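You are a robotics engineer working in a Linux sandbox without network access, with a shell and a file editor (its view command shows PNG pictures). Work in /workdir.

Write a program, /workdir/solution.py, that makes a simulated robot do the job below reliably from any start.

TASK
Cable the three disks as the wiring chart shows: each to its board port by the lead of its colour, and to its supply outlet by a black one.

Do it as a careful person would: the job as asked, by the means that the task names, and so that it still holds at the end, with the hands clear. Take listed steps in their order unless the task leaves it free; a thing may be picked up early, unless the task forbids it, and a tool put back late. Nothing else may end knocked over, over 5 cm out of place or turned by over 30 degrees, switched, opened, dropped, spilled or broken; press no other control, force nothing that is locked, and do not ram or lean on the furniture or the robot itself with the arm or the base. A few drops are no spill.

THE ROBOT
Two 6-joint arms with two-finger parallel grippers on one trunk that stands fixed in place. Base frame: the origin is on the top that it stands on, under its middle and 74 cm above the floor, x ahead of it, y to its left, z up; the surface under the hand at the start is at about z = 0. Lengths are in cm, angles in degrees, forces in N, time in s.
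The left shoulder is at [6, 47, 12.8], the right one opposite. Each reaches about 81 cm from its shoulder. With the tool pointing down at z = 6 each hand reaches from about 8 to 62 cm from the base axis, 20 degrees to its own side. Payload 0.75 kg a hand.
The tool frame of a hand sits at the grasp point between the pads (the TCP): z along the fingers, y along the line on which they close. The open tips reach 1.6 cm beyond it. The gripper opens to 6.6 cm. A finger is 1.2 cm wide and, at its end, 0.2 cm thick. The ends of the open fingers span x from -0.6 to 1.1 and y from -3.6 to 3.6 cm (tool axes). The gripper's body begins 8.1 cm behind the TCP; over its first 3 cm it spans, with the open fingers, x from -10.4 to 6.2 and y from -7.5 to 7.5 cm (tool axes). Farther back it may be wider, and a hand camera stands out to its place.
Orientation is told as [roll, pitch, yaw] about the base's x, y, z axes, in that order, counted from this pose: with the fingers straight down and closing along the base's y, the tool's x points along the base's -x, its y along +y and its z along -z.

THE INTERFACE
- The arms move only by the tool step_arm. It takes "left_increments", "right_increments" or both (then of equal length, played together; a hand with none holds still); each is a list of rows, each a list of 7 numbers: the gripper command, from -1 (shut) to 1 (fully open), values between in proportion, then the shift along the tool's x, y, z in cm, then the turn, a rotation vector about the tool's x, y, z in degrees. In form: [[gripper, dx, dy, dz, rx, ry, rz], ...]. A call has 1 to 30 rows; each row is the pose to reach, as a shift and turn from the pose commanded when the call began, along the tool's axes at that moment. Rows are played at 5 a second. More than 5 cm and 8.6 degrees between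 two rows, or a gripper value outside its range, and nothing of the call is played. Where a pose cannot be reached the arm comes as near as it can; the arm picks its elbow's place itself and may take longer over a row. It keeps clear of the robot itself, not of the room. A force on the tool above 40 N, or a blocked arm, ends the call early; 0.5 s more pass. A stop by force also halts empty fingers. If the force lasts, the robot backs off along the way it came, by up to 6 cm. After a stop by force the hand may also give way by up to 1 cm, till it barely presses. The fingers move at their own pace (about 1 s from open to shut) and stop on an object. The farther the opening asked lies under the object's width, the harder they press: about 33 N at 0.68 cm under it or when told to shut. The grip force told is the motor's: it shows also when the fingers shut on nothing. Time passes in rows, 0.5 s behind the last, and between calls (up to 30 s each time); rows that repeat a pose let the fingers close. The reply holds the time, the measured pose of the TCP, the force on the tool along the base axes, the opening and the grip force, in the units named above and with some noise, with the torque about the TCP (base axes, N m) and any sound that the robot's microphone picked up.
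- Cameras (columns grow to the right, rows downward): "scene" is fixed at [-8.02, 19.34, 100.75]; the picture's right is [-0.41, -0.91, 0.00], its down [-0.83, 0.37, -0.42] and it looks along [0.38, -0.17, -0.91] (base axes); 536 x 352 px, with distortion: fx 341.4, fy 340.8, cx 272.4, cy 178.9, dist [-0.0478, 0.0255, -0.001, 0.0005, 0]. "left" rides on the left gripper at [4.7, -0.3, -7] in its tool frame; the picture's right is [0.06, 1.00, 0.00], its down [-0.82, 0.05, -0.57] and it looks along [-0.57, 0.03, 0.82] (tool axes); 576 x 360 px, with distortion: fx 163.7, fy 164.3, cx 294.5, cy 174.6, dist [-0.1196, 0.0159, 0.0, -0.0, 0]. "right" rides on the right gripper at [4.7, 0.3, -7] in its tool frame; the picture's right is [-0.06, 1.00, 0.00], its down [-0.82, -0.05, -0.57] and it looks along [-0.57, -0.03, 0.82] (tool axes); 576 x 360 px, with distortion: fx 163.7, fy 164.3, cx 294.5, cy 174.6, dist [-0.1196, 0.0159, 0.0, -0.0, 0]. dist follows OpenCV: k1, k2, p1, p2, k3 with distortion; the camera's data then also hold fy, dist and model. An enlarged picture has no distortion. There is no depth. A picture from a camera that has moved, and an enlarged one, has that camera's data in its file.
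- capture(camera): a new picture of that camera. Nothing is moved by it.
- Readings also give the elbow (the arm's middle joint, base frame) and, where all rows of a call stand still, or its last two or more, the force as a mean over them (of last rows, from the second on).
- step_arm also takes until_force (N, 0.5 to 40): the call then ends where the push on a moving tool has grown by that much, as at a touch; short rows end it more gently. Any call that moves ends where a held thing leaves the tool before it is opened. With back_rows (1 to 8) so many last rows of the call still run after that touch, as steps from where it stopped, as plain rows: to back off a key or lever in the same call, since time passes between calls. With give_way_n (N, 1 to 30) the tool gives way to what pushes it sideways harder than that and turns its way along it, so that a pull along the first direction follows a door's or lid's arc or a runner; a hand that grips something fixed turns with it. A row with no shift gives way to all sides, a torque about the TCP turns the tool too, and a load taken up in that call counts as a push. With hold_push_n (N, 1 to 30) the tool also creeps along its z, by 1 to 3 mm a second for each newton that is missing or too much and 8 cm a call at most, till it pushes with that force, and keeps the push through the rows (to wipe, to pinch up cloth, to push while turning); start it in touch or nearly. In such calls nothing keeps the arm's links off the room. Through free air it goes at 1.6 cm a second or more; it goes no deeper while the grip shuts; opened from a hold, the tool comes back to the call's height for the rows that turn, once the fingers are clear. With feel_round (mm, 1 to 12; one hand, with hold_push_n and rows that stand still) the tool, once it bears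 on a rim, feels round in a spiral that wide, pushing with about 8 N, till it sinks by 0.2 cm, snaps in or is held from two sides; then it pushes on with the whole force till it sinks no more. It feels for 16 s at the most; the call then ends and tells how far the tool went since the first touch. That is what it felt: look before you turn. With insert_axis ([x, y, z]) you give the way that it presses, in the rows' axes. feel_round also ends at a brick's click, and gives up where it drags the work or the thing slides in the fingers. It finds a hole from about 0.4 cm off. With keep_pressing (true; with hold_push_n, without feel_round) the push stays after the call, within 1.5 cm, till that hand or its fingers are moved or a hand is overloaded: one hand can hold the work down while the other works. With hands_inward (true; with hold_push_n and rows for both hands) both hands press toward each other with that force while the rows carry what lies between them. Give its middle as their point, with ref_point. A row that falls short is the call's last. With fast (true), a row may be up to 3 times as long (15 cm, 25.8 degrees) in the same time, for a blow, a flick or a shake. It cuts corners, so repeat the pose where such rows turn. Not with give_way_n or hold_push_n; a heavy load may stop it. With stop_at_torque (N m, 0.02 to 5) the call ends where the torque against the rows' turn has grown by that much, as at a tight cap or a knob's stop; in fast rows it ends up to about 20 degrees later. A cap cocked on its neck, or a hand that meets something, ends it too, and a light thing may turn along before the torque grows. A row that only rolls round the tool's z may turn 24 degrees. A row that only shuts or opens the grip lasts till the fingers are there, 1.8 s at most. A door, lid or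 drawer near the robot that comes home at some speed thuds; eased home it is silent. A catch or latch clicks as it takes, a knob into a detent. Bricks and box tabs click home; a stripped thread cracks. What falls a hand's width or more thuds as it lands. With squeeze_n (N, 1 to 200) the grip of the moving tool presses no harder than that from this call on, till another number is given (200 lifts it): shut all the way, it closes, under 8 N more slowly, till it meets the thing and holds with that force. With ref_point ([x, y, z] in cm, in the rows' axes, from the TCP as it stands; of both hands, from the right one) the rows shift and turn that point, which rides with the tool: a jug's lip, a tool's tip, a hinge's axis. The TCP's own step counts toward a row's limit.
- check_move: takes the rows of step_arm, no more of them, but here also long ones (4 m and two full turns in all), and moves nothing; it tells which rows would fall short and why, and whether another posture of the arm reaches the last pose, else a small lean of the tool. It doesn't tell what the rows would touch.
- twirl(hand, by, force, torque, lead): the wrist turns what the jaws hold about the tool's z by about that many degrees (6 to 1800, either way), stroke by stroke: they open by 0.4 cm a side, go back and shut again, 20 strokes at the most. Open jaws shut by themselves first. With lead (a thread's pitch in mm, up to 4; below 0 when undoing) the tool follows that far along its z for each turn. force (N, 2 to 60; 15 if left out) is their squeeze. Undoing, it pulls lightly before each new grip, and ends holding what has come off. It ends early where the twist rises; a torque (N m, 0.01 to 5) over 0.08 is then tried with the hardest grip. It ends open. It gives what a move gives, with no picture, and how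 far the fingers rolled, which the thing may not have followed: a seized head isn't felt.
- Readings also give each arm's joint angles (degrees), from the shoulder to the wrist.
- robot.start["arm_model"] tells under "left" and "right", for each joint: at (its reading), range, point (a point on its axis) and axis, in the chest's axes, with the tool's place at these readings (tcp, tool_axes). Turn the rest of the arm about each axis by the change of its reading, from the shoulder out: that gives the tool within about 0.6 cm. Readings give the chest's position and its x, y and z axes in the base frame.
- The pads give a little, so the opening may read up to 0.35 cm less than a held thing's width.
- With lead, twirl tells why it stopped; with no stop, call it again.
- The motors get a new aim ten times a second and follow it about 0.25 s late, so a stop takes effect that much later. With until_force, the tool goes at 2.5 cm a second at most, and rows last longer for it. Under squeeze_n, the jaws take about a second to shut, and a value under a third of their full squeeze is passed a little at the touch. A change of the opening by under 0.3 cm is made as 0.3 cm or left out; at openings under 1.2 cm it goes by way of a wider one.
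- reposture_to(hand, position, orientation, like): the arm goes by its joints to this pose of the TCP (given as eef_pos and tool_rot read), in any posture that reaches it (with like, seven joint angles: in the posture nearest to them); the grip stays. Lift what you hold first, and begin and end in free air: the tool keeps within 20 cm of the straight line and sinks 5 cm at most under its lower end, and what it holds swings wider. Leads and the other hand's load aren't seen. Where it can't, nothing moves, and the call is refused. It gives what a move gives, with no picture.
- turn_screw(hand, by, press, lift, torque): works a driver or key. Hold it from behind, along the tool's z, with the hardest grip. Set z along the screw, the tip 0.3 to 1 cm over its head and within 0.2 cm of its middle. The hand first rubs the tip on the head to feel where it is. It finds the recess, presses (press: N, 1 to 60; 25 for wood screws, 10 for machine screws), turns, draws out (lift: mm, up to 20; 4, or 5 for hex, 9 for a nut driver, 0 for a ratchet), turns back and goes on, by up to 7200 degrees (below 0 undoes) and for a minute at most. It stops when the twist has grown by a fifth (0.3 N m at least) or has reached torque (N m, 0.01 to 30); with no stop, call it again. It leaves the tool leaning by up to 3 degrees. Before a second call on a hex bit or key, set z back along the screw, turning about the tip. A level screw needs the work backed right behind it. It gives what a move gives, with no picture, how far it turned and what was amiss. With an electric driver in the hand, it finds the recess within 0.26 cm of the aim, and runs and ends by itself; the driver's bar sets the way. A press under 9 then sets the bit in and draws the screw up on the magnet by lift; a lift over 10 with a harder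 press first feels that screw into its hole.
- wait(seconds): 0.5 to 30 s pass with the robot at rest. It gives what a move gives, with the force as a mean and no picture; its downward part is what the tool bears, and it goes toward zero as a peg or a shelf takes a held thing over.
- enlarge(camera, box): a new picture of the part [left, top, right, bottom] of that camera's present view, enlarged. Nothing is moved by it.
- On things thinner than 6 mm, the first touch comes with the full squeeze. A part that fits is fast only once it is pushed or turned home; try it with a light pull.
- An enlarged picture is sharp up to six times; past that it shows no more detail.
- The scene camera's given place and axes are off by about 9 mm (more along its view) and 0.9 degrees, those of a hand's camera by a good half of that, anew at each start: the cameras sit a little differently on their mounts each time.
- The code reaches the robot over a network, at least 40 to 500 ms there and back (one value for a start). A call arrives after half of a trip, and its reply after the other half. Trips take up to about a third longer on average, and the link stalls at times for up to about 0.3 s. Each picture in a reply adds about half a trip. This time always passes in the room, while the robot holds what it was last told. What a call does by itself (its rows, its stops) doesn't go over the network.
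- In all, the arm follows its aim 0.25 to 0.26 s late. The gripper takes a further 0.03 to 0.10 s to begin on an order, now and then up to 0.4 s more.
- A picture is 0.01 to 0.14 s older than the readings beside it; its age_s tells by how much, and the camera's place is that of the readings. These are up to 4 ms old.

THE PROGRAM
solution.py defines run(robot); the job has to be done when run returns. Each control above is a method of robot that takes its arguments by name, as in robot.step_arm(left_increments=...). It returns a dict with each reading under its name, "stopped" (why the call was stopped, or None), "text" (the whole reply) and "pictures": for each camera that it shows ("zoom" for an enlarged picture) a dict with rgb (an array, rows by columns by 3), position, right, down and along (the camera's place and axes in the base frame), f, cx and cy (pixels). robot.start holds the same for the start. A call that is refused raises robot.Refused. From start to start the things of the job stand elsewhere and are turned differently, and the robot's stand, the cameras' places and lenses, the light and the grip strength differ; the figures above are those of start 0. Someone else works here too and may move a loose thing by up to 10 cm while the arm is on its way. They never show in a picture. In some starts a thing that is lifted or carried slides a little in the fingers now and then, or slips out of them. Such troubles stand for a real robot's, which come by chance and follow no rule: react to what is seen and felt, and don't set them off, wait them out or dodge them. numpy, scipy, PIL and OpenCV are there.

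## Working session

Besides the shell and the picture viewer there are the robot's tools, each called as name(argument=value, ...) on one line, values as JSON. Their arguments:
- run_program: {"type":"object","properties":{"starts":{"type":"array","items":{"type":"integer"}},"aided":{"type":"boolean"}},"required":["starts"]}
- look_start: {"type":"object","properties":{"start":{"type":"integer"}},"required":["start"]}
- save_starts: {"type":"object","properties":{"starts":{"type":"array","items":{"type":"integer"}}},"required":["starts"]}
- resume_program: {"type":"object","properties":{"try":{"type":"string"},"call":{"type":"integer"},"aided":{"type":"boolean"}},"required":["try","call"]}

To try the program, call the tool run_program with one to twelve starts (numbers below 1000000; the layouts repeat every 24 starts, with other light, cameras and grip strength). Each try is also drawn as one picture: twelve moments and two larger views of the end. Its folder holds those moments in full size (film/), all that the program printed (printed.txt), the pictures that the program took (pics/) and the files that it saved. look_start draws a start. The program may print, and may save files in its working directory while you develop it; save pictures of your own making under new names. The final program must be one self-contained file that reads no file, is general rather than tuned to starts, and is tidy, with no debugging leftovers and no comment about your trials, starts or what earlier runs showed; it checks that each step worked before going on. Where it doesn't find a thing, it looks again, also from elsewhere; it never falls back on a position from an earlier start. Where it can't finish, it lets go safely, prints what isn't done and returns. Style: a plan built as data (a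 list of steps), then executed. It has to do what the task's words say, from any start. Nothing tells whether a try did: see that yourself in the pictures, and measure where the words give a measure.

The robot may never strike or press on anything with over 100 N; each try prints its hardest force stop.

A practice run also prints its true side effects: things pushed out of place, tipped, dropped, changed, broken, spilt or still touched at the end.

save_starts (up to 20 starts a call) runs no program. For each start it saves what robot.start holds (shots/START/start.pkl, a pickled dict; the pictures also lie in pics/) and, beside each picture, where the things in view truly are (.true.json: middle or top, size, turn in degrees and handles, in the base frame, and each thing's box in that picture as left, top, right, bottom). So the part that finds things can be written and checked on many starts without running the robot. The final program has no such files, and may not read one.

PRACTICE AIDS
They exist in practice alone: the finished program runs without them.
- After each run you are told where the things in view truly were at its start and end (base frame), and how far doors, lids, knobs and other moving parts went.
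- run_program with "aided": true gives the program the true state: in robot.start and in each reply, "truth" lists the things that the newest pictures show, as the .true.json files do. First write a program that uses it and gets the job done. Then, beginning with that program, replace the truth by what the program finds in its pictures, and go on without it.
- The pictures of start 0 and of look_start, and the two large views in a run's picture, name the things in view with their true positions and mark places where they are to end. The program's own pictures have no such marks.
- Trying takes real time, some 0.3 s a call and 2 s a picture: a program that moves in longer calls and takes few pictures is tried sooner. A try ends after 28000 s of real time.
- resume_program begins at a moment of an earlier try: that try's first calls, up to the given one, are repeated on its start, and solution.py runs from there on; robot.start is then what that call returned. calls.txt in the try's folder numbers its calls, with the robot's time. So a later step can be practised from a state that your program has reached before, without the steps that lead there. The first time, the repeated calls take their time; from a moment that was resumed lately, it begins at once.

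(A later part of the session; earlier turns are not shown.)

run_program(starts=[240,241,242,243,245,249,250,255,256,257,261,263])

```text
start 240: the program ran to its end; ended at 2404 s after 987 calls; force stops 0; side effects: none; picture: runs/040_start240/film.png
truly, at the start (base frame, cm): red data lead middle [11.9, 16.0, 0.2]; red data plug middle [16.2, 7.5, 0.4], turned 102.0 degrees; black power lead middle [15.4, -26.2, 0.3]; black power plug middle [12.4, -17.1, 0.4], turned -86.0 degrees; black power plug middle [17.2, -16.8, 0.6], turned -86.0 degrees; yellow data lead middle [33.0, 27.6, 0.2]; yellow data plug middle [27.8, 19.7, 0.4], turned 71.0 degrees; yellow data plug middle [32.3, 18.1, 0.4], turned 71.0 degrees; black power lead middle [35.9, -38.6, 0.3]; black power plug middle [30.0, -31.2, 0.4], turned -66.0 degrees; black power plug middle [34.3, -29.2, 0.6], turned -66.0 degrees; blue data lead middle [42.3, 29.7, 0.2]; blue data plug middle [38.9, 21.8, 0.4], turned 96.0 degrees; blue data plug middle [43.7, 21.0, 0.4], turned 71.0 degrees; black power lead middle [43.3, -35.7, 0.3]; black power plug middle [40.9, -26.5, 0.4], turned -90.0 degrees
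truly, at the end (base frame, cm): red data lead middle [9.4, -17.3, 1.7]; red data plug middle [15.2, -14.3, 0.9], turned -167.0 degrees; red data plug middle [14.3, -12.2, 1.5], turned 73.0 degrees; black power lead middle [36.4, -1.3, 16.6]; black power plug middle [43.4, 4.0, 12.9], turned 180.0 degrees; black power plug middle [32.4, -9.6, 8.8], turned 0.0 degrees; yellow data lead middle [40.8, 3.4, 11.2]; yellow data plug middle [34.5, 3.1, 3.4], turned 0.0 degrees; yellow data plug middle [43.4, -3.3, 12.9], turned -179.0 degrees; black power lead middle [37.7, -13.8, 16.2]; black power plug middle [43.3, -17.0, 12.8], turned -179.0 degrees; black power plug middle [32.4, -18.6, 8.8], turned 1.0 degrees; blue data lead middle [40.3, -4.5, 13.3]; blue data plug middle [34.5, -1.4, 3.4], turned 0.0 degrees; blue data plug middle [43.4, -13.8, 12.8], turned -178.0 degrees; black power lead middle [37.4, -10.9, 17.7]
1355 press: left arm hasn't followed
1436 press: left arm hasn't followed
1463 press: left arm hasn't followed
1504 press: left arm hasn't followed
1512 red lead from data disk 1 to board port 1: plug isn't where left hand should have it
1515 check_hold: plug isn't where left hand should have it
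1530 red lead from data disk 1 to board port 1: plug isn't where left hand should have it
1533 check_hold: plug isn't where left hand should have it
1548 red lead from data disk 1 to board port 1: plug isn't where left hand should have it
1551 check_hold: plug isn't where left hand should have it
1684 red lead from data disk 1 to board port 1: right hand has no good hold of plug
1686 check_hold: right hand has no good hold of plug
1686 check_grip: right hand has no good hold of plug
1756 red lead from data disk 1 to board port 1: plug isn't where it was
1959 red lead from data disk 1 to board port 1: plug isn't where it was
2092 red lead from data disk 1 to board port 1: left hand has no good hold of plug
2094 check_hold: left hand has no good hold of plug
2094 check_grip: left hand has no good hold of plug
2278 red lead from data disk 1 to board port 1: plug isn't where it was
2342 red lead from data disk 1 to board port 1: plug isn't where it was
2404 ENOUGH
2404 END t=2404 real=2971 cpu=78 {'snap': 10, 'pop': 0}

start 241: the program ran to its end; ended at 1555 s after 634 calls; force stops 0; side effects: none; picture: runs/040_start241/film.png
truly, at the start (base frame, cm): red data lead middle [25.0, 29.5, 0.2]; red data plug middle [24.0, 21.3, 0.4], turned 113.0 degrees; red data plug middle [28.8, 21.1, 0.4], turned 89.0 degrees; black power lead middle [23.6, -38.5, 0.3]; black power plug middle [17.2, -31.5, 0.4], turned -62.0 degrees; black power plug middle [21.4, -29.2, 0.6], turned -62.0 degrees; yellow data lead middle [33.7, 28.6, 0.3]; yellow data plug middle [33.8, 19.2, 0.4], turned 101.0 degrees; yellow data plug middle [38.4, 20.6, 0.4], turned 84.0 degrees; black power lead middle [32.4, -36.9, 0.3]; black power plug middle [30.0, -27.6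, 0.4], turned -90.0 degrees; black power plug middle [34.8, -27.8, 0.6], turned -92.0 degrees; blue data lead middle [39.3, 23.2, 0.2]; blue data plug middle [38.7, 13.7, 0.4], turned 100.0 degrees; blue data plug middle [43.4, 14.6, 0.4], turned 101.0 degrees; black power lead middle [40.3, -41.8, 0.3]
truly, at the end (base frame, cm): red data lead middle [38.6, 6.3, 14.2]; red data plug middle [40.6, 5.8, 12.8], turned -2.0 degrees; red data plug middle [31.7, 6.4, 3.4], turned 179.0 degrees; black power lead middle [33.0, -12.0, 13.7]; black power plug middle [40.1, -7.9, 12.8], turned 179.0 degrees; black power plug middle [29.0, -15.2, 8.8], turned -2.0 degrees; yellow data lead middle [35.2, -0.1, 13.9]; yellow data plug middle [40.3, -4.7, 12.8], turned -1.0 degrees; yellow data plug middle [31.6, 1.9, 3.4], turned 179.0 degrees; black power lead middle [34.0, -16.1, 17.3]; black power plug middle [39.9, -18.4, 12.8], turned 179.0 degrees; black power plug middle [28.9, -19.7, 8.9], turned -1.0 degrees; blue data lead middle [33.8, -10.5, 13.4]; blue data plug middle [40.0, -15.2, 12.8], turned 179.0 degrees; blue data plug middle [31.5, -2.6, 3.4], turned -3.0 degrees; black power lead middle [33.7, -3.2, 17.9]
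1555 END t=1555 real=1903 cpu=59 {'snap': 12, 'pop': 0}

start 242: the program ran to its end; ended at 1714 s after 690 calls; force stops 2, the hardest at 40 N; side effects: none; picture: runs/040_start242/film.png
truly, at the start (base frame, cm): red data lead middle [13.5, 26.8, 0.2]; red data plug middle [15.9, 17.6, 0.4], turned 119.0 degrees; red data plug middle [20.1, 19.9, 0.4], turned 119.0 degrees; black power lead middle [24.0, -39.3, 0.3]; black power plug middle [18.9, -31.3, 0.4], turned -70.0 degrees; black power plug middle [23.4, -29.7, 0.6], turned -71.0 degrees; yellow data lead middle [35.1, 26.4, 0.2]; yellow data plug middle [32.0, 17.3, 0.4], turned 86.0 degrees; yellow data plug middle [36.8, 17.0, 0.4], turned 86.0 degrees; black power lead middle [31.7, -37.3, 0.3]; black power plug middle [31.4, -27.7, 0.4], turned -102.0 degrees; black power plug middle [36.1, -29.0, 0.6], turned -104.0 degrees; blue data lead middle [44.7, 27.7, 0.2]; blue data plug middle [40.4, 19.2, 0.4], turned 78.0 degrees; blue data plug middle [45.1, 18.2, 0.4], turned 78.0 degrees; black power lead middle [49.7, -39.3, 0.3]
truly, at the end (base frame, cm): red data lead middle [32.1, 7.7, 14.5]; red data plug middle [37.9, 6.1, 12.8], turned -6.0 degrees; red data plug middle [29.1, 7.3, 3.4], turned 174.0 degrees; black power lead middle [29.0, -8.0, 16.7]; black power plug middle [36.6, -7.5, 12.8], turned 174.0 degrees; black power plug middle [24.9, -14.1, 8.9], turned -4.0 degrees; yellow data lead middle [34.5, 1.4, 12.4]; yellow data plug middle [28.7, 2.9, 3.4], turned -5.0 degrees; yellow data plug middle [36.9, -4.3, 12.8], turned 176.0 degrees; black power lead middle [28.9, -20.1, 17.1]; black power plug middle [35.6, -18.0, 12.8], turned 175.0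 degrees; black power plug middle [24.5, -18.5, 8.8], turned -4.0 degrees; blue data lead middle [33.6, -5.1, 13.0]; blue data plug middle [28.3, -1.6, 3.4], turned -6.0 degrees; blue data plug middle [35.9, -14.7, 12.9], turned 176.0 degrees; black power lead middle [30.6, -3.3, 18.5]
1083 press: stopped in row 3 (left hand): force on tool passed its limit at 40 N (readings are from after stop); commanded pose is now measured one
1134 press: stopped in row 3 (right hand): force on tool passed its limit at 40 N (readings are from after stop); commanded pose is now measured one
1714 END t=1714 real=2244 cpu=59 {'snap': 12, 'pop': 0}

start 243: the program ran to its end; ended at 1920 s after 829 calls; force stops 0; side effects: none; picture: runs/040_start243/film.png
truly, at the start (base frame, cm): red data lead middle [17.9, 26.1, 0.2]; red data plug middle [17.3, 16.6, 0.4], turned 101.0 degrees; red data plug middle [22.0, 17.5, 0.4], turned 101.0 degrees; black power lead middle [17.2, -26.4, 0.3]; black power plug middle [12.6, -18.0, 0.4], turned -76.0 degrees; black power plug middle [17.3, -16.9, 0.6], turned -76.0 degrees; yellow data lead middle [35.6, 22.7, 0.2]; yellow data plug middle [32.1, 14.1, 0.4], turned 84.0 degrees; yellow data plug middle [36.8, 13.1, 0.4], turned 75.0 degrees; black power lead middle [33.0, -37.0, 0.3]; black power plug middle [31.2, -27.6, 0.4], turned -94.0 degrees; black power plug middle [36.0, -27.9, 0.6], turned -94.0 degrees; blue data lead middle [40.9, 27.7, 0.2]; blue data plug middle [38.6, 18.4, 0.4], turned 91.0 degrees; blue data plug middle [43.4, 18.5, 0.4], turned 91.0 degrees; black power lead middle [44.2, -42.3, 0.3]
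truly, at the end (base frame, cm): red data lead middle [37.5, 6.6, 12.8]; red data plug middle [32.9, 5.4, 3.4], turned 178.0 degrees; red data plug middle [41.8, 4.6, 12.8], turned -1.0 degrees; black power lead middle [37.2, -5.1, 16.4]; black power plug middle [41.7, 1.4, 12.8], turned 177.0 degrees; black power plug middle [30.2, -11.7, 8.8], turned 179.0 degrees; yellow data lead middle [38.8, 0.0, 12.9]; yellow data plug middle [32.8, 0.9, 3.4], turned -2.0 degrees; yellow data plug middle [41.4, -5.9, 12.8], turned 178.0 degrees; black power lead middle [34.7, -16.4, 17.0]; black power plug middle [40.8, -19.6, 12.8], turned 178.0 degrees; black power plug middle [29.8, -20.7, 8.8], turned -2.0 degrees; blue data lead middle [37.8, -8.0, 12.8]; blue data plug middle [32.6, -3.6, 3.4], turned -4.0 degrees; blue data plug middle [40.9, -16.4, 12.8], turned 178.0 degrees; black power lead middle [34.4, -9.3, 14.7]
1136 black lead from power disk 1 to supply outlet 1: left hand out of reach, approached as far as arm can: row 20 (row 20: arm would meet other arm; short
1140 withdraw: left hand out of reach, approached as far as arm can: row 1 (row 1: arm would meet other arm; short by 1.2 cm and 1.0 degrees)
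1212 black lead from power disk 1 to supply outlet 1: plug isn't where it was
1381 black lead from power disk 1 to supply outlet 1: right hand out of reach, approached as far as arm can: row 23 (row 23: arm would meet robot's body; s
1389 get_in_step: reposture_to was refused: it found no way there; nothing moved
1920 END t=1920 real=2401 cpu=161 {'snap': 12, 'pop': 0}

start 245: the program ran to its end; ended at 1606 s after 719 calls; force stops 1, the hardest at 53 N; side effects: none; picture: runs/040_start245/film.png
truly, at the start (base frame, cm): red data lead middle [-5.4, 18.4, 0.2]; red data plug middle [-2.2, 9.4, 0.4], turned 124.0 degrees; red data plug middle [1.8, 12.1, 0.4], turned 124.0 degrees; black power lead middle [-1.9, -29.0, 0.3]; black power plug middle [5.0, -22.4, 0.6], turned -121.0 degrees; yellow data lead middle [23.4, 28.5, 0.2]; yellow data plug middle [20.5, 19.8, 0.4], turned 95.0 degrees; yellow data plug middle [25.3, 19.1, 0.4], turned 81.0 degrees; black power lead middle [20.5, -39.4, 0.3]; black power plug middle [19.8, -29.9, 0.4], turned -100.0 degrees; black power plug middle [24.5, -30.8, 0.6], turned -100.0 degrees; blue data lead middle [31.5, 27.1, 0.2]; blue data plug middle [29.8, 17.7, 0.4], turned 94.0 degrees; blue data plug middle [34.6, 18.1, 0.4], turned 94.0 degrees; black power lead middle [33.1, -36.6, 0.3]; black power plug middle [32.1, -27.2, 0.4], turned -98.0 degrees
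truly, at the end (base frame, cm): red data lead middle [24.4, 8.2, 13.4]; red data plug middle [21.2, 6.1, 3.5], turned -174.0 degrees; red data plug middle [30.2, 6.5, 12.8], turned 6.0 degrees; black power lead middle [26.2, -12.9, 19.1]; black power plug middle [31.4, -7.1, 12.8], turned 6.0 degrees; black power plug middle [21.2, -15.6, 8.8], turned -175.0 degrees; yellow data lead middle [27.6, 2.2, 12.8]; yellow data plug middle [21.7, 1.7, 3.4], turned 4.0 degrees; yellow data plug middle [31.2, -3.9, 12.8], turned -174.0 degrees; black power lead middle [26.0, -20.1, 19.3]; black power plug middle [32.4, -17.6, 12.8], turned 6.0 degrees; black power plug middle [21.6, -20.1, 8.9], turned -175.0 degrees; blue data lead middle [25.0, -9.9, 14.3]; blue data plug middle [32.1, -14.4, 12.8], turned -174.0 degrees; blue data plug middle [22.1, -2.8, 3.4], turned 4.0 degrees; black power lead middle [27.5, -5.7, 15.3]
725 black lead from power disk 2 to supply outlet 2: stopped in row 1 (right hand): force on tool passed its limit at 53 N (readings are from after stop);
1606 END t=1606 real=2069 cpu=77 {'snap': 12, 'pop': 0}

start 249: the program ran to its end; ended at 1316 s after 639 calls; force stops 0; side effects: none; picture: runs/040_start249/film.png
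truly, at the start (base frame, cm): red data lead middle [11.5, 28.4, 0.2]; red data plug middle [11.8, 18.9, 0.4], turned 107.0 degrees; red data plug middle [16.4, 20.2, 0.4], turned 107.0 degrees; black power lead middle [5.4, -18.1, 0.3]; black power plug middle [10.3, -9.9, 0.6], turned -107.0 degrees; yellow data lead middle [29.2, 30.2, 0.4]; yellow data plug middle [23.5, 22.1, 0.4], turned 168.0 degrees; yellow data plug middle [28.5, 21.0, 0.4], turned 104.0 degrees; black power lead middle [25.3, -33.0, 0.3]; black power plug middle [25.8, -23.5, 0.4], turned -108.0 degrees; black power plug middle [30.4, -25.0, 0.6], turned -108.0 degrees; blue data lead middle [36.4, 31.3, 0.3]; blue data plug middle [39.8, 22.4, 0.4], turned 130.0 degrees; blue data plug middle [43.9, 25.1, 0.4], turned 171.0 degrees; black power lead middle [37.2, -33.9, 0.3]; black power plug middle [38.3, -24.5, 0.4], turned -111.0 degrees
truly, at the end (base frame, cm): red data lead middle [35.6, 11.3, 13.0]; red data plug middle [36.7, 12.2, 12.8], turned 7.0 degrees; red data plug middle [27.9, 11.5, 3.4], turned -173.0 degrees; black power lead middle [34.1, 0.7, 15.3]; black power plug middle [37.1, 9.0, 12.8], turned -173.0 degrees; black power plug middle [27.9, -5.8, 8.8], turned 6.0 degrees; yellow data lead middle [32.0, 5.7, 14.0]; yellow data plug middle [37.9, 1.8, 12.8], turned 7.0 degrees; yellow data plug middle [28.4, 7.0, 3.4], turned -173.0 degrees; black power lead middle [35.7, -14.5, 14.6]; black power plug middle [39.6, -11.8, 12.9], turned -174.0 degrees; black power plug middle [28.9, -14.8, 8.8], turned 8.0 degrees; blue data lead middle [31.7, -4.6, 14.3]; blue data plug middle [39.2, -8.6, 12.9], turned -173.0 degrees; blue data plug middle [28.9, 2.6,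 3.5], turned 6.0 degrees; black power lead middle [32.7, -5.8, 19.3]
1316 END t=1316 real=1745 cpu=55 {'snap': 12, 'pop': 0}

start 250: the program ran to its end; ended at 1581 s after 690 calls; force stops 3, the hardest at 56 N; side effects: none; picture: runs/040_start250/film.png
truly, at the start (base frame, cm): red data lead middle [24.5, 26.9, 0.3]; red data plug middle [17.6, 20.3, 0.4], turned 15.0 degrees; red data plug middle [21.7, 17.8, 0.4], turned 55.0 degrees; black power lead middle [10.0, -28.9, 0.3]; black power plug middle [10.1, -19.4, 0.4], turned -105.0 degrees; black power plug middle [14.7, -20.6, 0.6], turned -105.0 degrees; yellow data lead middle [30.1, 27.0, 0.3]; yellow data plug middle [29.5, 17.5, 0.4], turned 106.0 degrees; yellow data plug middle [34.2, 18.5, 0.4], turned 139.0 degrees; black power lead middle [25.4, -36.7, 0.3]; black power plug middle [23.7, -27.3, 0.4], turned -95.0 degrees; black power plug middle [28.5, -27.7, 0.6], turned -95.0 degrees; blue data lead middle [48.8, 19.5, 0.2]; blue data plug middle [49.4, 10.0, 0.4], turned 108.0 degrees; blue data plug middle [53.9, 11.5, 0.4], turned 108.0 degrees; black power lead middle [44.3, -42.5, 0.3]
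truly, at the end (base frame, cm): red data lead middle [39.7, 7.5, 14.1]; red data plug middle [41.3, 7.7, 12.8], turned -1.0 degrees; red data plug middle [32.5, 8.2, 3.4], turned 179.0 degrees; black power lead middle [34.5, -8.8, 16.8]; black power plug middle [41.1, -6.0, 12.8], turned 0.0 degrees; black power plug middle [30.1, -13.5, 8.8], turned 180.0 degrees; yellow data lead middle [35.6, 0.9, 15.6]; yellow data plug middle [41.2, -2.8, 12.8], turned 180.0 degrees; yellow data plug middle [32.4, 3.7, 3.4], turned -1.0 degrees; black power lead middle [35.1, -13.3, 16.3]; black power plug middle [41.0, -16.5, 12.8], turned 179.0 degrees; black power plug middle [30.1, -18.0, 8.8], turned 0.0 degrees; blue data lead middle [34.7, -8.4, 13.5]; blue data plug middle [41.1, -13.3, 12.8], turned -179.0 degrees; blue data plug middle [32.4, -0.8, 3.4], turned -1.0 degrees; black power lead middle [34.6, -1.9, 18.5]
508 black lead from power disk 3 to supply outlet 3: stopped in row 1 (right hand): force on tool passed its limit at 51 N (readings are from after stop);
559 black lead from power disk 3 to supply outlet 3: stopped in row 1 (right hand): force on tool passed its limit at 56 N (readings are from after stop);
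605 black lead from power disk 3 to supply outlet 3: stopped in row 3 (right hand): force on tool passed its limit at 51 N (readings are from after stop);
1581 END t=1581 real=1919 cpu=56 {'snap': 12, 'pop': 0}

start 255: the program ran to its end; ended at 1327 s after 639 calls; force stops 0; side effects: none; picture: runs/040_start255/film.png
truly, at the start (base frame, cm): red data lead middle [22.1, 33.5, 0.2]; red data plug middle [18.8, 25.5, 0.4], turned 89.0 degrees; red data plug middle [23.3, 24.0, 0.4], turned 97.0 degrees; black power lead middle [20.5, -32.7, 0.3]; black power plug middle [19.1, -23.3, 0.4], turned -96.0 degrees; black power plug middle [23.8, -23.8, 0.6], turned -96.0 degrees; yellow data lead middle [29.5, 33.0, 0.2]; yellow data plug middle [30.7, 23.5, 0.4], turned 112.0 degrees; yellow data plug middle [35.2, 25.3, 0.4], turned 112.0 degrees; black power lead middle [31.7, -32.4, 0.3]; black power plug middle [30.0, -23.0, 0.4], turned -94.0 degrees; black power plug middle [34.8, -23.3, 0.6], turned -94.0 degrees; blue data lead middle [41.9, 32.3, 0.2]; blue data plug middle [44.1, 23.0, 0.4], turned 118.0 degrees; blue data plug middle [48.4, 25.3, 0.4], turned 118.0 degrees; black power lead middle [50.8, -27.2, 0.3]
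truly, at the end (base frame, cm): red data lead middle [29.2, 8.1, 13.9]; red data plug middle [35.4, 9.8, 12.8], turned 172.0 degrees; red data plug middle [26.7, 11.5, 3.4], turned -9.0 degrees; black power lead middle [26.6, -6.3, 19.3]; black power plug middle [33.4, -3.8, 12.8], turned 171.0 degrees; black power plug middle [21.5, -9.7, 8.8], turned -8.0 degrees; yellow data lead middle [28.0, 3.1, 15.6]; yellow data plug middle [33.9, -0.6, 12.8], turned 173.0 degrees; yellow data plug middle [26.0, 7.0, 3.4], turned -9.0 degrees; black power lead middle [25.2, -13.8, 18.3]; black power plug middle [31.9, -14.2, 12.8], turned 172.0 degrees; black power plug middle [20.8, -14.2, 8.9], turned -9.0 degrees; blue data lead middle [26.6, -4.9, 14.5]; blue data plug middle [32.4, -11.0, 12.8], turned 172.0 degrees; blue data plug middle [25.4, 2.6, 3.4], turned -10.0 degrees; black power lead middle [27.9, 0.9, 18.6]
1327 END t=1327 real=1705 cpu=56 {'snap': 12, 'pop': 0}

start 256: the program ran to its end; ended at 1867 s after 848 calls; force stops 0; side effects: none; picture: runs/040_start256/film.png
truly, at the start (base frame, cm): red data lead middle [14.9, 6.6, 0.2]; red data plug middle [17.1, -2.7, 0.4], turned 118.0 degrees; red data plug middle [21.4, -0.4, 0.4], turned 118.0 degrees; black power lead middle [19.9, -59.4, 0.3]; black power plug middle [21.2, -50.0, 0.4], turned -112.0 degrees; black power plug middle [25.6, -51.8, 0.6], turned -112.0 degrees; yellow data lead middle [36.2, 4.3, 0.2]; yellow data plug middle [31.9, -4.3, 0.4], turned 78.0 degrees; yellow data plug middle [36.6, -5.3, 0.4], turned 78.0 degrees; black power lead middle [33.6, -58.7, 0.3]; black power plug middle [31.5, -49.4, 0.4], turned -92.0 degrees; black power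 plug middle [36.3, -49.6, 0.6], turned -92.0 degrees; blue data lead middle [53.8, 2.7, 0.2]; blue data plug middle [51.4, -6.5, 0.4], turned 90.0 degrees; black power lead middle [43.1, -60.0, 0.3]; black power plug middle [42.5, -50.5, 0.4], turned -101.0 degrees
truly, at the end (base frame, cm): red data lead middle [31.6, -10.9, 12.8]; red data plug middle [25.5, -14.0, 3.4], turned -172.0 degrees; red data plug middle [34.4, -13.2, 12.8], turned 8.0 degrees; black power lead middle [31.5, -29.7, 17.2]; black power plug middle [36.3, -26.7, 12.9], turned -173.0 degrees; black power plug middle [26.4, -35.8, 8.9], turned 9.0 degrees; yellow data lead middle [32.0, -19.6, 14.1]; yellow data plug middle [35.8, -23.6, 12.8], turned 9.0 degrees; yellow data plug middle [26.2, -18.5, 3.5], turned -172.0 degrees; black power lead middle [31.4, -34.8, 16.2]; black power plug middle [37.6, -37.2, 12.8], turned -172.0 degrees; black power plug middle [27.0, -40.2, 8.9], turned 9.0 degrees; blue data lead middle [33.7, -27.4, 12.9]; blue data plug middle [37.3, -34.0, 12.8], turned 8.0 degrees; blue data plug middle [26.8, -23.0, 3.5], turned -173.0 degrees; black power lead middle [30.7, -24.3, 17.0]
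1867 END t=1867 real=2433 cpu=93 {'snap': 12, 'pop': 0}

start 257: the program ran to its end; ended at 1381 s after 648 calls; force stops 0; side effects: none; picture: runs/040_start257/film.png
truly, at the start (base frame, cm): red data lead middle [21.9, 23.8, 0.2]; red data plug middle [17.3, 15.4, 0.4], turned 76.0 degrees; red data plug middle [21.9, 14.3, 0.4], turned 76.0 degrees; black power lead middle [21.0, -36.9, 0.3]; black power plug middle [14.8, -29.6, 0.4], turned -64.0 degrees; black power plug middle [19.2, -27.5, 0.6], turned -64.0 degrees; yellow data lead middle [28.9, 24.5, 0.2]; yellow data plug middle [26.6, 15.2, 0.4], turned 91.0 degrees; yellow data plug middle [31.4, 15.3, 0.4], turned 91.0 degrees; black power lead middle [39.6, -39.4, 0.6]; black power plug middle [31.4, -34.7, 0.4], turned -43.0 degrees; black power plug middle [34.8, -31.0, 0.6], turned -47.0 degrees; blue data lead middle [42.8, 23.2, 0.2]; blue data plug middle [44.1, 13.7, 0.4], turned 112.0 degrees; blue data plug middle [48.5, 15.6, 0.4], turned 112.0 degrees; black power lead middle [43.6, -39.1, 0.3]
truly, at the end (base frame, cm): red data lead middle [38.1, 6.3, 14.5]; red data plug middle [44.1, 5.9, 12.8], turned 2.0 degrees; red data plug middle [35.2, 5.9, 3.4], turned -177.0 degrees; black power lead middle [39.4, -15.4, 16.1]; black power plug middle [45.2, -18.3, 12.8], turned -177.0 degrees; black power plug middle [34.4, -20.4, 8.8], turned 3.0 degrees; yellow data lead middle [39.9, -4.5, 11.2]; yellow data plug middle [44.6, -4.6, 12.8], turned -176.0 degrees; yellow data plug middle [35.4, 1.3, 3.4], turned 2.0 degrees; black power lead middle [39.2, -12.8, 17.5]; black power plug middle [44.7, -7.8, 12.8], turned -177.0 degrees; black power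 plug middle [34.1, -15.9, 8.8], turned 3.0 degrees; blue data lead middle [38.4, -10.0, 14.3]; blue data plug middle [45.1, -15.1, 12.8], turned -177.0 degrees; blue data plug middle [35.6, -3.1, 3.4], turned 2.0 degrees; black power lead middle [37.9, -3.8, 17.7]
1381 END t=1381 real=1771 cpu=48 {'snap': 12, 'pop': 0}

start 261: the program ran to its end; ended at 2403 s after 873 calls; force stops 4, the hardest at 51 N; side effects: none; picture: runs/040_start261/film.png
truly, at the start (base frame, cm): red data lead middle [22.3, 28.7, 0.2]; red data plug middle [19.2, 19.6, 0.4], turned 92.0 degrees; red data plug middle [24.0, 20.0, 0.4], turned 77.0 degrees; black power lead middle [23.8, -37.1, 0.3]; black power plug middle [21.2, -28.0, 0.4], turned -89.0 degrees; black power plug middle [26.0, -27.9, 0.6], turned -89.0 degrees; yellow data lead middle [30.3, 24.8, 0.2]; yellow data plug middle [30.0, 15.3, 0.4], turned 103.0 degrees; yellow data plug middle [34.7, 16.4, 0.4], turned 103.0 degrees; black power lead middle [31.4, -40.6, 0.3]; black power plug middle [31.2, -31.1, 0.4], turned -104.0 degrees; black power plug middle [35.9, -32.2, 0.6], turned -104.0 degrees; blue data lead middle [49.0, 13.8, 0.2]; blue data plug middle [42.3, 7.1, 0.4], turned 60.0 degrees; blue data plug middle [46.4, 4.7, 0.4], turned 60.0 degrees; black power lead middle [49.8, -31.5, 0.3]
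truly, at the end (base frame, cm): red data lead middle [30.1, 6.7, 13.6]; red data plug middle [26.6, 6.0, 3.4], turned -179.0 degrees; red data plug middle [35.5, 5.8, 12.8], turned 0.0 degrees; black power lead middle [29.5, -19.8, 18.0]; black power plug middle [35.8, -18.4, 12.8], turned -179.0 degrees; black power plug middle [24.9, -20.2, 8.9], turned 1.0 degrees; yellow data lead middle [29.4, -1.0, 15.9]; yellow data plug middle [35.6, -4.7, 12.8], turned -179.0 degrees; yellow data plug middle [26.6, 1.5, 3.4], turned 0.0 degrees; black power lead middle [28.6, -9.2, 16.3]; black power plug middle [35.6, -7.9, 12.8], turned -179.0 degrees; black power plug middle [24.8, -15.7, 8.8], turned 1.0 degrees; blue data lead middle [32.3, -7.1, 12.5]; blue data plug middle [26.7, -3.0, 3.4], turned 0.0 degrees; blue data plug middle [35.7, -15.2, 12.8], turned -178.0 degrees; black power lead middle [18.8, -13.3, 4.9]
822 black lead from power disk 2 to supply outlet 2: stopped in row 1 (right hand): force on tool passed its limit at 50 N (readings are from after stop);
1474 black lead from power disk 1 to supply outlet 1: right hand out of reach, approached as far as arm can: row 12 (row 12: arm would meet robot's body; s
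1482 black lead from power disk 1 to supply outlet 1: right hand out of reach, approached as far as arm can: row 2 (row 2: arm would meet robot's body; sho
1502 black lead from power disk 1 to supply outlet 1: right hand out of reach, approached as far as arm can: row 16 (row 16: arm would meet other arm; shor
1505 let_go: there is no free way for arm
1511 withdraw: left hand out of reach, approached as far as arm can: row 2 (row 2: arm would meet other arm; short by 1.2 cm and 0.0 degrees)
1511 get_in_step: reposture_to was refused: it found no way there; nothing moved
1516 rest: stopped in row 18 (left hand): force on tool passed its limit at 40 N (readings are from after stop); commanded pose is now measured one
1744 black lead from power disk 1 to supply outlet 1: stopped in row 1 (left hand): force on tool passed its limit at 51 N (readings are from after stop); 
2160 black lead from power disk 1 to supply outlet 1: stopped in row 1 (left hand): force on tool passed its limit at 50 N (readings are from after stop); 
2403 ENOUGH
2403 END t=2403 real=2496 cpu=85 {'snap': 10}

start 263: the program ran to its end; ended at 1507 s after 640 calls; force stops 0; side effects: none; picture: runs/040_start263/film.png
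truly, at the start (base frame, cm): red data lead middle [18.9, 31.6, 0.2]; red data plug middle [14.0, 23.5, 0.4], turned 74.0 degrees; red data plug middle [18.6, 22.1, 0.4], turned 74.0 degrees; black power lead middle [18.0, -23.8, 0.3]; black power plug middle [11.4, -16.8, 0.4], turned -61.0 degrees; black power plug middle [15.7, -14.5, 0.6], turned -61.0 degrees; yellow data lead middle [32.4, 33.3, 0.2]; yellow data plug middle [28.3, 24.8, 0.4], turned 85.0 degrees; yellow data plug middle [33.0, 24.0, 0.4], turned 74.0 degrees; black power lead middle [32.4, -33.3, 0.3]; black power plug middle [30.4, -24.0, 0.4], turned -92.0 degrees; black power plug middle [35.2, -24.2, 0.6], turned -92.0 degrees; blue data lead middle [42.8, 33.4, 0.2]; blue data plug middle [38.8, 25.2, 0.4], turned 88.0 degrees; blue data plug middle [43.4, 23.9, 0.4], turned 74.0 degrees; black power lead middle [43.6, -34.4, 0.3]
truly, at the end (base frame, cm): red data lead middle [35.8, 6.7, 13.8]; red data plug middle [40.7, 10.2, 12.8], turned 179.0 degrees; red data plug middle [31.9, 10.6, 3.4], turned 0.0 degrees; black power lead middle [34.3, 0.6, 18.4]; black power plug middle [40.7, 7.0, 12.8], turned -180.0 degrees; black power plug middle [29.8, -6.6, 8.8], turned 1.0 degrees; yellow data lead middle [37.8, 5.4, 12.3]; yellow data plug middle [31.8, 6.1, 3.4], turned 0.0 degrees; yellow data plug middle [40.7, -0.3, 12.8], turned -179.0 degrees; black power lead middle [34.8, -11.1, 16.9]; black power plug middle [40.7, -14.0, 12.8], turned -180.0 degrees; black power plug middle [29.8, -15.6, 8.8], turned 1.0 degrees; blue data lead middle [38.0, -0.9, 12.5]; blue data plug middle [31.9, 1.6, 3.4], turned -1.0 degrees; blue data plug middle [40.7, -10.6, 12.9], turned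 -180.0 degrees; black power lead middle [34.5, -7.1, 19.3]
1506 END t=1506 real=1912 cpu=52 {'snap': 12, 'pop': 0}
```

```bash
cd /workdir && cat nt.sh && ./nt.sh 040_start240 1230 1600 '^$' 190; ls runs/040_start240 | head -80
```

```text
#!/bin/sh
# nt.sh DIR from to [pattern-to-drop]
awk -F/ -v a=$2 -v b=$3 '$1>=a && $1<=b' /workdir/runs/$1/notes.txt | grep -v -E "${4:-TRUTH|err |push }" | sed -E 's/ +/ /g; s/\[ /[/g; s/t=[0-9]+ real=[0-9]+ cpu=[0-9]+//; s/the //g' | cut -c1-${5:-150}
1246/535/116 TRUTH 
1246/535/116 TAKE right board port 1 116 
1253/536/116 meeting [13.29 -6. 17. ] -90.0 [78.19 1.57 72.25 -153.88 -27.44 -24.96]
1266/541/118 hanging 0.68 [1.27 -0.19 -1.39] [0.07 0. -1. ] -4.49
1274/543/118 meeting [13.29 -1. 20. ] -94.49 [78.52 -5.98 72.17 -159.53 -34.33 -18.52]
1286/548/120 hanging 0.69 [-0.13 -0.11 0.06] [0.07 0. -1. ] 0.72
1291/550/121 close in 0.97 [-0.1 0.03 0.03 0.31 0.67 1.16]
1294/552/122 close in 0.98 [0.12 0.05 -0.07 -0.07 0.23 0.55]
1298/554/122 at grasp [-0.04 0.04 -0.03 0.19 0.01 0.07] [0.3 -7.4 0.1]
1300/556/123 hold 1.48 0.97 [0.09 -0.01 -0.04 0.17 -0.11 0.19] [-0.34 0. -1.95]
1300/557/123 TRUTH 
1300/557/123 PLUG_IN left data socket of disk 1 123 
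1317/560/123 stage True [10.13 6.58 8.78 9. 9.44 4.56 9.05 7.41]
1320/561/123 stage True [10.21 7.15 3.78 9. 8.15 5.85 8.12 8.43]
1322/562/123 stage True [10.05 7.84 2.51 9. 6.81 7.19 10.31 9.04]
1327/564/123 above [('held', array([8.89, 12.3 , 30.25])), ('held', array([12.89, -2.7 , 29.25]))]
1327/565/123 tray 0.8 0.04
1332/567/124 hold 1.48 1.0 [-0.06 0.01 -0.02 0.02 -0.31 0.07] [-0.04 -0.01 -2.19]
1332/568/125 socket 0.51 [0.36 0.19 -0.28 0.02 -0.27 -0.09]
1332/568/125 spot (0, 0)
1335/569/125 err [0.04 -0.35 -0.3 0.71 -0.1 0.06]
1337/570/125 err [-0.05 0.06 -0.11 -0.09 -0.29 0.01]
1339/571/125 err [0.05 0.09 0.1 -0.12 0.12 -0.07]
1341/572/125 err [0.12 -0.1 0.06 -0.08 0.1 0.02]
1344/574/125 push 4 [-0.12 -0.35 -0.82 0.54 -0.51 0.91] [-0.2 -7.2 10.3]
1347/575/125 slide [0.07 -0.04 -0.9 0.64 -0.31 0.79] [3. -12.3 5.8]
1349/576/125 push 13 [0.58 0.34 0.27 0.62 1.34 0.36] [-2.2 -3.1 5.9]
1350/577/125 push 21 [0.78 0.65 1.67 -0.13 3.16 -0.13] [-0.6 -3.8 4.8]
1352/578/125 push 28 [1.02 0.94 2.84 -0.88 4.44 -0.63] [0.1 -3.8 5.8]
1354/579/125 push 34 [1.14 1.1 3.74 -1.61 5.31 -0.55] [-1.4 -3.5 6.1]
1355/580/125 ASTRAY [('l', array([66., 22., 100., 101., -62., -62.]), array([0., 4., 2., 5., 2., -0.])), ('r', array([38., 10., 83., 22., 39., -28.]), array([-0., -0., 0., 0., 0., -0.]))]
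1355/580/125 !! press: left arm hasn't followed
1355/580/125 push 40 [1.51 1.51 5.24 -2.56 6.88 -1.2 ] [-1.7 3.1 3.7]
1359/581/125 pull 8 [1.5 1.58 -0.51 -2.73 7.09 -1.29] [-0.2 0.8 -7.7]
1361/582/125 pull 16 [1.26 1.31 -1.8 -2.13 6.13 -1.08] [-0.7 1.7 -7.8]
1362/584/126 hold 1.48 0.98 [0.01 -0.02 0. 0.35 -0.01 0.17] [-0.05 -0.01 -2.19]
1362/585/127 socket 0.56 [0.34 0.23 -0.26 0.06 -0.27 0.05]
1362/585/127 spot (-0.1, 0)
1366/586/127 err [-0.28 0.02 -0.41 0.7 0.02 0.24]
1368/587/127 err [0.09 0.04 0.04 -0.14 -0.08 -0.19]
1370/588/127 err [-0.17 0.07 -0.2 0.17 -0.31 0.04]
1372/589/127 err [0.13 -0.06 0.12 0. 0.2 0.09]
1375/591/127 push 4 [-0.51 0.33 -0.59 -0.08 -0.43 -0.38] [1.5 -1.5 10.1]
1378/592/127 slide [-0.34 0.36 -0.58 -0.29 -0.42 -0.65] [3.9 6.5 7.4]
1380/593/127 slide [-0.09 0.35 -0.57 -0.13 -0.24 -1.17] [2. 12.2 8.3]
1382/594/127 slide [-0.03 0.23 -0.57 -0.26 -0.24 -1.55] [-3.1 16.8 7.9]
1383/595/127 slide [0.74 -0.38 0.34 -0.78 0.82 -0.92] [-4.6 7.9 1.9]
1385/596/127 slide [0.74 -0.58 0.36 -0.69 0.62 -0.44] [-1.7 -0.8 2.8]
1386/597/127 slide [0.66 -0.68 0.41 -0.37 0.89 -0.09] [-0.1 -5.4 1.4]
1388/598/127 slide [0.52 -0.56 0.48 -0.65 0.91 -0.04] [0.3 -5.9 -0.6]
1390/599/127 push 13 [0.74 -0.34 1.2 -0.58 1.94 0.08] [0.6 -6.6 2.8]
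1391/600/127 push 21 [0.97 -0.05 2.08 -0.9 3. -0.61] [-0.5 -2.7 4.4]
1393/601/127 push 28 [1.29 0.13 3.3 -1.43 4.55 -0.55] [-1.1 -0.3 3.1]
1394/602/127 push 34 [1.45 0.29 4.26 -2.07 5.48 -0.89] [-1. 0.3 4.5]
1396/603/127 push 40 [1.72 0.45 5.37 -2.51 6.73 -1.15] [-1.6 4.1 4.8]
1401/604/127 pull 8 [0.3 -0.33 -5.99 -1. 0.53 -0.27] [-0.9 1.5 -6.3]
1403/606/128 hold 1.48 0.98 [0.01 0. -0.03 -0.08 0.23 -0.08] [-0.05 -0.01 -2.16]
1403/607/129 socket 0.51 [0.36 0.21 -0.31 0.14 -0.31 -0.08]
1403/607/129 spot (0, 0.9)
1406/608/129 err [-0.06 -0.03 0. -0.1 0.02 0.03]
1408/609/129 err [0.03 0.04 0.14 0.04 0.22 0.02]
1410/610/129 err [-0.01 0.1 -0.07 0.18 -0.19 -0.12]
1413/611/129 err [0. -0.03 -0.09 -0.04 -0.18 -0.18]
1416/613/129 push 4 [-0.06 0.85 -0.81 -0.1 -0.52 0.45] [-1.9 -4. 11.8]
1418/614/129 slide [-0.19 0.6 -0.78 -0.47 -0.34 -0.4 ] [-7. 16.9 10.4]
1420/615/129 slide [-0.2 0.52 -0.79 -0.53 -0.33 -0.69] [-5.2 16.3 9.7]
1422/616/129 slide [-0.17 0.48 -0.78 -0.63 -0.33 -0.97] [-1.8 14.1 10.5]
1424/617/129 slide [-0.17 0.38 -0.78 -0.67 -0.44 -1.27] [-2.3 17.1 9.2]
1425/618/129 slide [-0.12 0.35 -0.78 -0.67 -0.54 -1.27] [-0.6 16.5 9.4]
1427/619/129 slide [0.95 -0.52 0.35 -1.09 0.61 -0.45] [-2.7 7. 1.9]
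1428/620/129 slide [0.78 -0.67 0.53 -0.57 1.08 -0.04] [0.8 -5.8 2.5]
1430/621/129 push 13 [1.04 -0.46 1.5 -0.75 2.23 -0.26] [0.1 -2.8 3.9]
1432/622/129 push 21 [1.25 -0.18 2.89 -1.86 3.42 -0.5 ] [1.8 -2. 4.5]
1433/623/129 push 28 [1.47 -0.03 3.86 -2.2 4.56 -0.89] [0.6 -3.8 5. ]
1435/624/129 push 34 [1.72 0.17 4.8 -2.86 5.68 -1.02] [1.3 -2.7 5.1]
1436/625/129 ASTRAY [('l', array([68., 24., 97., 102., -64., -64.]), array([-0., 4., 2., 5., 2., 0.])), ('r', array([38., 10., 84., 22., 39., -29.]), array([0., 0., -0., -0., 0., 0.]))]
1436/625/129 !! press: left arm hasn't followed
1436/625/129 push 40 [2.04 0.42 5.94 -3.38 6.91 -1.17] [1.2 -3.5 4.5]
1441/626/129 pull 8 [2.09 0.41 -0.27 -4.4 7.42 -1.13] [-0.1 1.6 -7.4]
1442/627/129 pull 16 [1.87 0.27 -1.53 -3.69 6.51 -1.03] [0.2 0.1 -7.8]
1444/629/130 hold 1.48 0.98 [0.04 0.01 0.24 -0.21 1.69 -0.17] [-0.01 -0.01 -2.4 ]
1444/630/131 socket 0.58 [0.34 0.21 -0.24 0.14 -0.25 0.07]
1444/630/131 spot (0.1, 0)
1447/631/131 err [0.16 -0.18 0.16 -0.74 0.21 0.35]
1449/632/131 err [0.08 -0.06 0.03 0.19 0.13 -0.1 ]
1452/633/131 err [-0.04 0. 0.15 0.06 0.05 0.12]
1455/635/131 push 4 [0.18 0.17 0.12 -0.47 0.38 0.05] [0.9 -0.8 5.1]
1456/636/131 push 13 [0.17 0.17 0.14 -0.29 0.37 0.02] [2.3 -3. 13. ]
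1458/637/131 push 21 [0.17 0.18 0.16 -0.36 0.38 -0.06] [4.1 -9.5 20.2]
1459/638/131 push 28 [0.26 0.19 0.25 -0.62 0.4 0.08] [2.4 -5. 27.1]
1461/639/131 push 34 [0.36 0.17 0.42 -0.15 0.67 0.11] [1.6 -9.1 32.2]
1463/640/131 ASTRAY [('l', array([67., 23., 100., 98., -63., -61.]), array([0., 4., 2., 5., 2., -0.])), ('r', array([38., 10., 83., 22., 39., -29.]), array([0., 0., -0., -0., 0., -0.]))]
1463/640/131 !! press: left arm hasn't followed
1463/640/131 push 40 [1.73 1.53 6.09 -3.97 7.15 -1.67] [0.5 -3.1 4.4]
1467/641/131 pull 8 [1.79 1.41 -0.13 -4.9 7.61 -1.25] [0.6 1. -6.9]
1469/642/131 pull 16 [1.55 1.2 -1.49 -4.02 6.42 -0.97] [-1. 0.1 -7.1]
1470/644/132 hold 1.48 0.97 [-0.43 -0.01 -0.65 0.18 -0.98 0.24] [0.39 -0. -1.76]
1470/645/133 socket 0.57 [0.33 0.21 -0.25 0.09 -0.25 0.03]
1470/645/133 spot (-0.35, 0.6)
1474/646/133 err [-0.08 -0.01 0.15 -0.11 0.04 0.11]
1476/647/133 err [-0.02 0.05 0.05 -0.03 0.04 -0.1 ]
1478/648/133 err [0.06 -0.04 -0.2 0.24 -0.21 0.14]
1480/649/133 err [-0.04 0.02 0.04 -0.19 -0.05 0.02]
1483/651/133 push 4 [-0.48 0.57 -0.63 -0.3 -0.59 0.25] [-1.9 -1. 10.3]
1486/652/133 slide [-0.47 0.58 -0.62 -0.17 -0.42 -0.67] [1.8 10.4 7.2]
1488/653/133 slide [-0.26 0.56 -0.61 -0.22 -0.42 -0.96] [1.1 12.8 7. ]
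1489/654/133 slide [-0.19 0.46 -0.58 -0.35 -0.42 -1.44] [0.4 15.1 8.2]
1491/655/133 slide [-0.18 0.45 -0.58 -0.39 -0.52 -1.43] [2.5 15.5 7.1]
1493/656/133 slide [-0.17 0.44 -0.57 -0.42 -0.51 -1.73] [2.2 16. 7.4]
1494/657/133 slide [-0.18 0.44 -0.57 -0.56 -0.51 -2.11] [4.7 17.4 6.2]
1496/658/133 slide [-0.16 0.44 -0.59 -0.58 -0.51 -2.4 ] [6.2 17. 6.4]
1498/659/133 push 13 [-0.16 0.43 -0.56 -1.05 -0.39 -2.33] [5.2 14.2 14.7]
1499/660/133 push 21 [1.21 0.01 1.92 -1.67 2.51 -2.4 ] [2.2 1.4 11.2]
1501/661/133 push 28 [2.08 -0.23 4.06 -2.48 4.79 -1.46] [1.5 -2.8 5.6]
1502/662/133 push 34 [2.29 -0.08 5.05 -2.86 5.72 -1.64] [0.6 -3.3 4.5]
1504/663/133 ASTRAY [('l', array([69., 25., 98., 101., -65., -61.]), array([-0., 5., 1., 5., 2., -0.])), ('r', array([38., 10., 83., 22., 39., -29.]), array([-0., 0., -0., -0., 0., -0.]))]
1504/663/133 !! press: left arm hasn't followed
1504/663/133 push 40 [2.51 0.21 5.82 -3.28 6.84 -2.22] [0.9 0. 6.1]
1508/664/133 pull 8 [2.63 0.16 -0.04 -4.32 7.38 -2.06] [-0.5 2.2 -7.9]
1510/665/133 pull 16 [2.48 0.06 -1.42 -3.7 6.25 -1.64] [1.6 1.1 -6.9]
1512/667/134 hold 1.48 0.39 [-0.57 -0.66 0.2 1.55 0.28 0.28] [0.97 0.6 -1.97]
1512/667/134 !! red lead from data socket of disk 1 to board port 1: plug isn't where left hand should have it
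1512/668/134 TRUTH 
1515/670/135 hold 1.48 0.39 [-0.57 -0.66 0.2 1.52 0.38 0.29] [0.98 0.6 -1.97]
1515/670/135 !! check_hold: plug isn't where left hand should have it
1515/671/136 hold 1.48 1.0 [-0.04 -0. 0.02 -0.07 0.25 -0.16] [-0.29 0. -1.97]
1515/672/136 tray 0.79 0.04
1515/672/136 PLUG_IN left data socket of disk 1 136 
1515/672/136 stage True [1.92 9.1 -1.35 9. 3.12 10.88 6.85 10.38]
1515/672/136 RESYNC left False [67. 23. 98. 102. -63. -64.] [0. 0. -0. 0. 0. -0.]
1519/673/136 RESYNC right False [38. 10. 83. 22. 39. -29.] [-0. 0. -0. -0. 0. -0.]
1521/675/136 stage True [4.84 8.03 -0.12 9. 3.9 10.1 7.59 12.19]
1523/676/136 stage True [7.26 6.83 0.63 9. 4.68 9.32 8.4 11.46]
1526/678/136 above [('held', array([8.89, 12.3 , 30.25])), ('held', array([12.89, -2.7 , 29.25]))]
1526/679/136 tray 0.79 0.05
1530/681/137 hold 1.48 0.25 [1.37 0.56 -0.61 2.08 48.93 1.09] [0.2 -0.61 -1.48]
1530/681/137 !! red lead from data socket of disk 1 to board port 1: plug isn't where left hand should have it
1530/682/137 TRUTH 
1533/684/138 hold 1.48 0.27 [0.09 -0.01 -0.65 0.63 -0.73 0.09] [0.28 -0.01 -1.12]
1533/684/138 !! check_hold: plug isn't where left hand should have it
1533/685/139 hold 1.48 1.0 [-0. -0. -0. 0.01 0.06 -0.01] [-0.29 0. -1.97]
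1533/686/139 tray 0.8 0.04
1533/686/139 PLUG_IN left data socket of disk 1 139 
1533/686/139 stage True [2.85 9.44 -0.57 9. 4.26 9.74 7.14 10.55]
1539/687/139 stage True [5.45 9.13 0.49 9. 5.58 8.42 7.6 12.03]
1540/688/139 stage True [6.48 8.95 1.54 9. 6.89 7.11 8.16 13.37]
1544/690/139 above [('held', array([8.89, 12.3 , 30.25])), ('held', array([12.89, 0.3 , 32.25]))]
1544/691/139 tray 0.8 0.06
1548/693/140 hold 1.48 0.32 [0.56 0.51 -0.31 3.25 0.07 0.26] [-0.17 -0.59 -1.42]
1548/693/140 !! red lead from data socket of disk 1 to board port 1: plug isn't where left hand should have it
1548/694/140 TRUTH 
1551/696/141 hold 1.48 0.32 [0.56 0.51 -0.31 3.21 0.07 0.27] [-0.17 -0.59 -1.42]
1551/696/141 !! check_hold: plug isn't where left hand should have it
1551/697/142 hold 1.48 0.99 [0.01 -0. -0. 0.04 0.27 0.21] [-0.29 0. -1.97]
1566/702/142 tray 0.8 0.04
calls.txt
film
film.png
log.pkl
notes.txt
pics
printed.txt
snap_0148_pick.jpg
snap_0181_take.jpg
snap_0238_plug_in.jpg
snap_0282_plug_in.jpg
snap_0335_pick.jpg
snap_0370_take.jpg
snap_0427_plug_in.jpg
snap_0467_plug_in.jpg
snap_0511_pick.jpg
snap_0551_hand_over.jpg
snap_0590_take.jpg
snap_0638_plug_in.jpg
snap_0680_hand_over.jpg
snap_0717_plug_in.jpg
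snap_0772_pick.jpg
snap_0817_hand_over.jpg
snap_0856_take.jpg
snap_0902_plug_in.jpg
snap_0940_hand_over.jpg
snap_0977_plug_in.jpg
snap_1032_pick.jpg
snap_1063_take.jpg
snap_1135_plug_in.jpg
snap_1178_plug_in.jpg
snap_1246_pick.jpg
snap_1300_take.jpg
snap_1512_plug_in.jpg
snap_1530_plug_in.jpg
snap_1548_plug_in.jpg
snap_1684_pick.jpg
snap_1756_pick.jpg
snap_1853_drag.jpg
snap_1959_pick.jpg
snap_2092_pick.jpg
snap_2186_drag.jpg
snap_2278_pick.jpg
snap_2342_pick.jpg
solution.py
```

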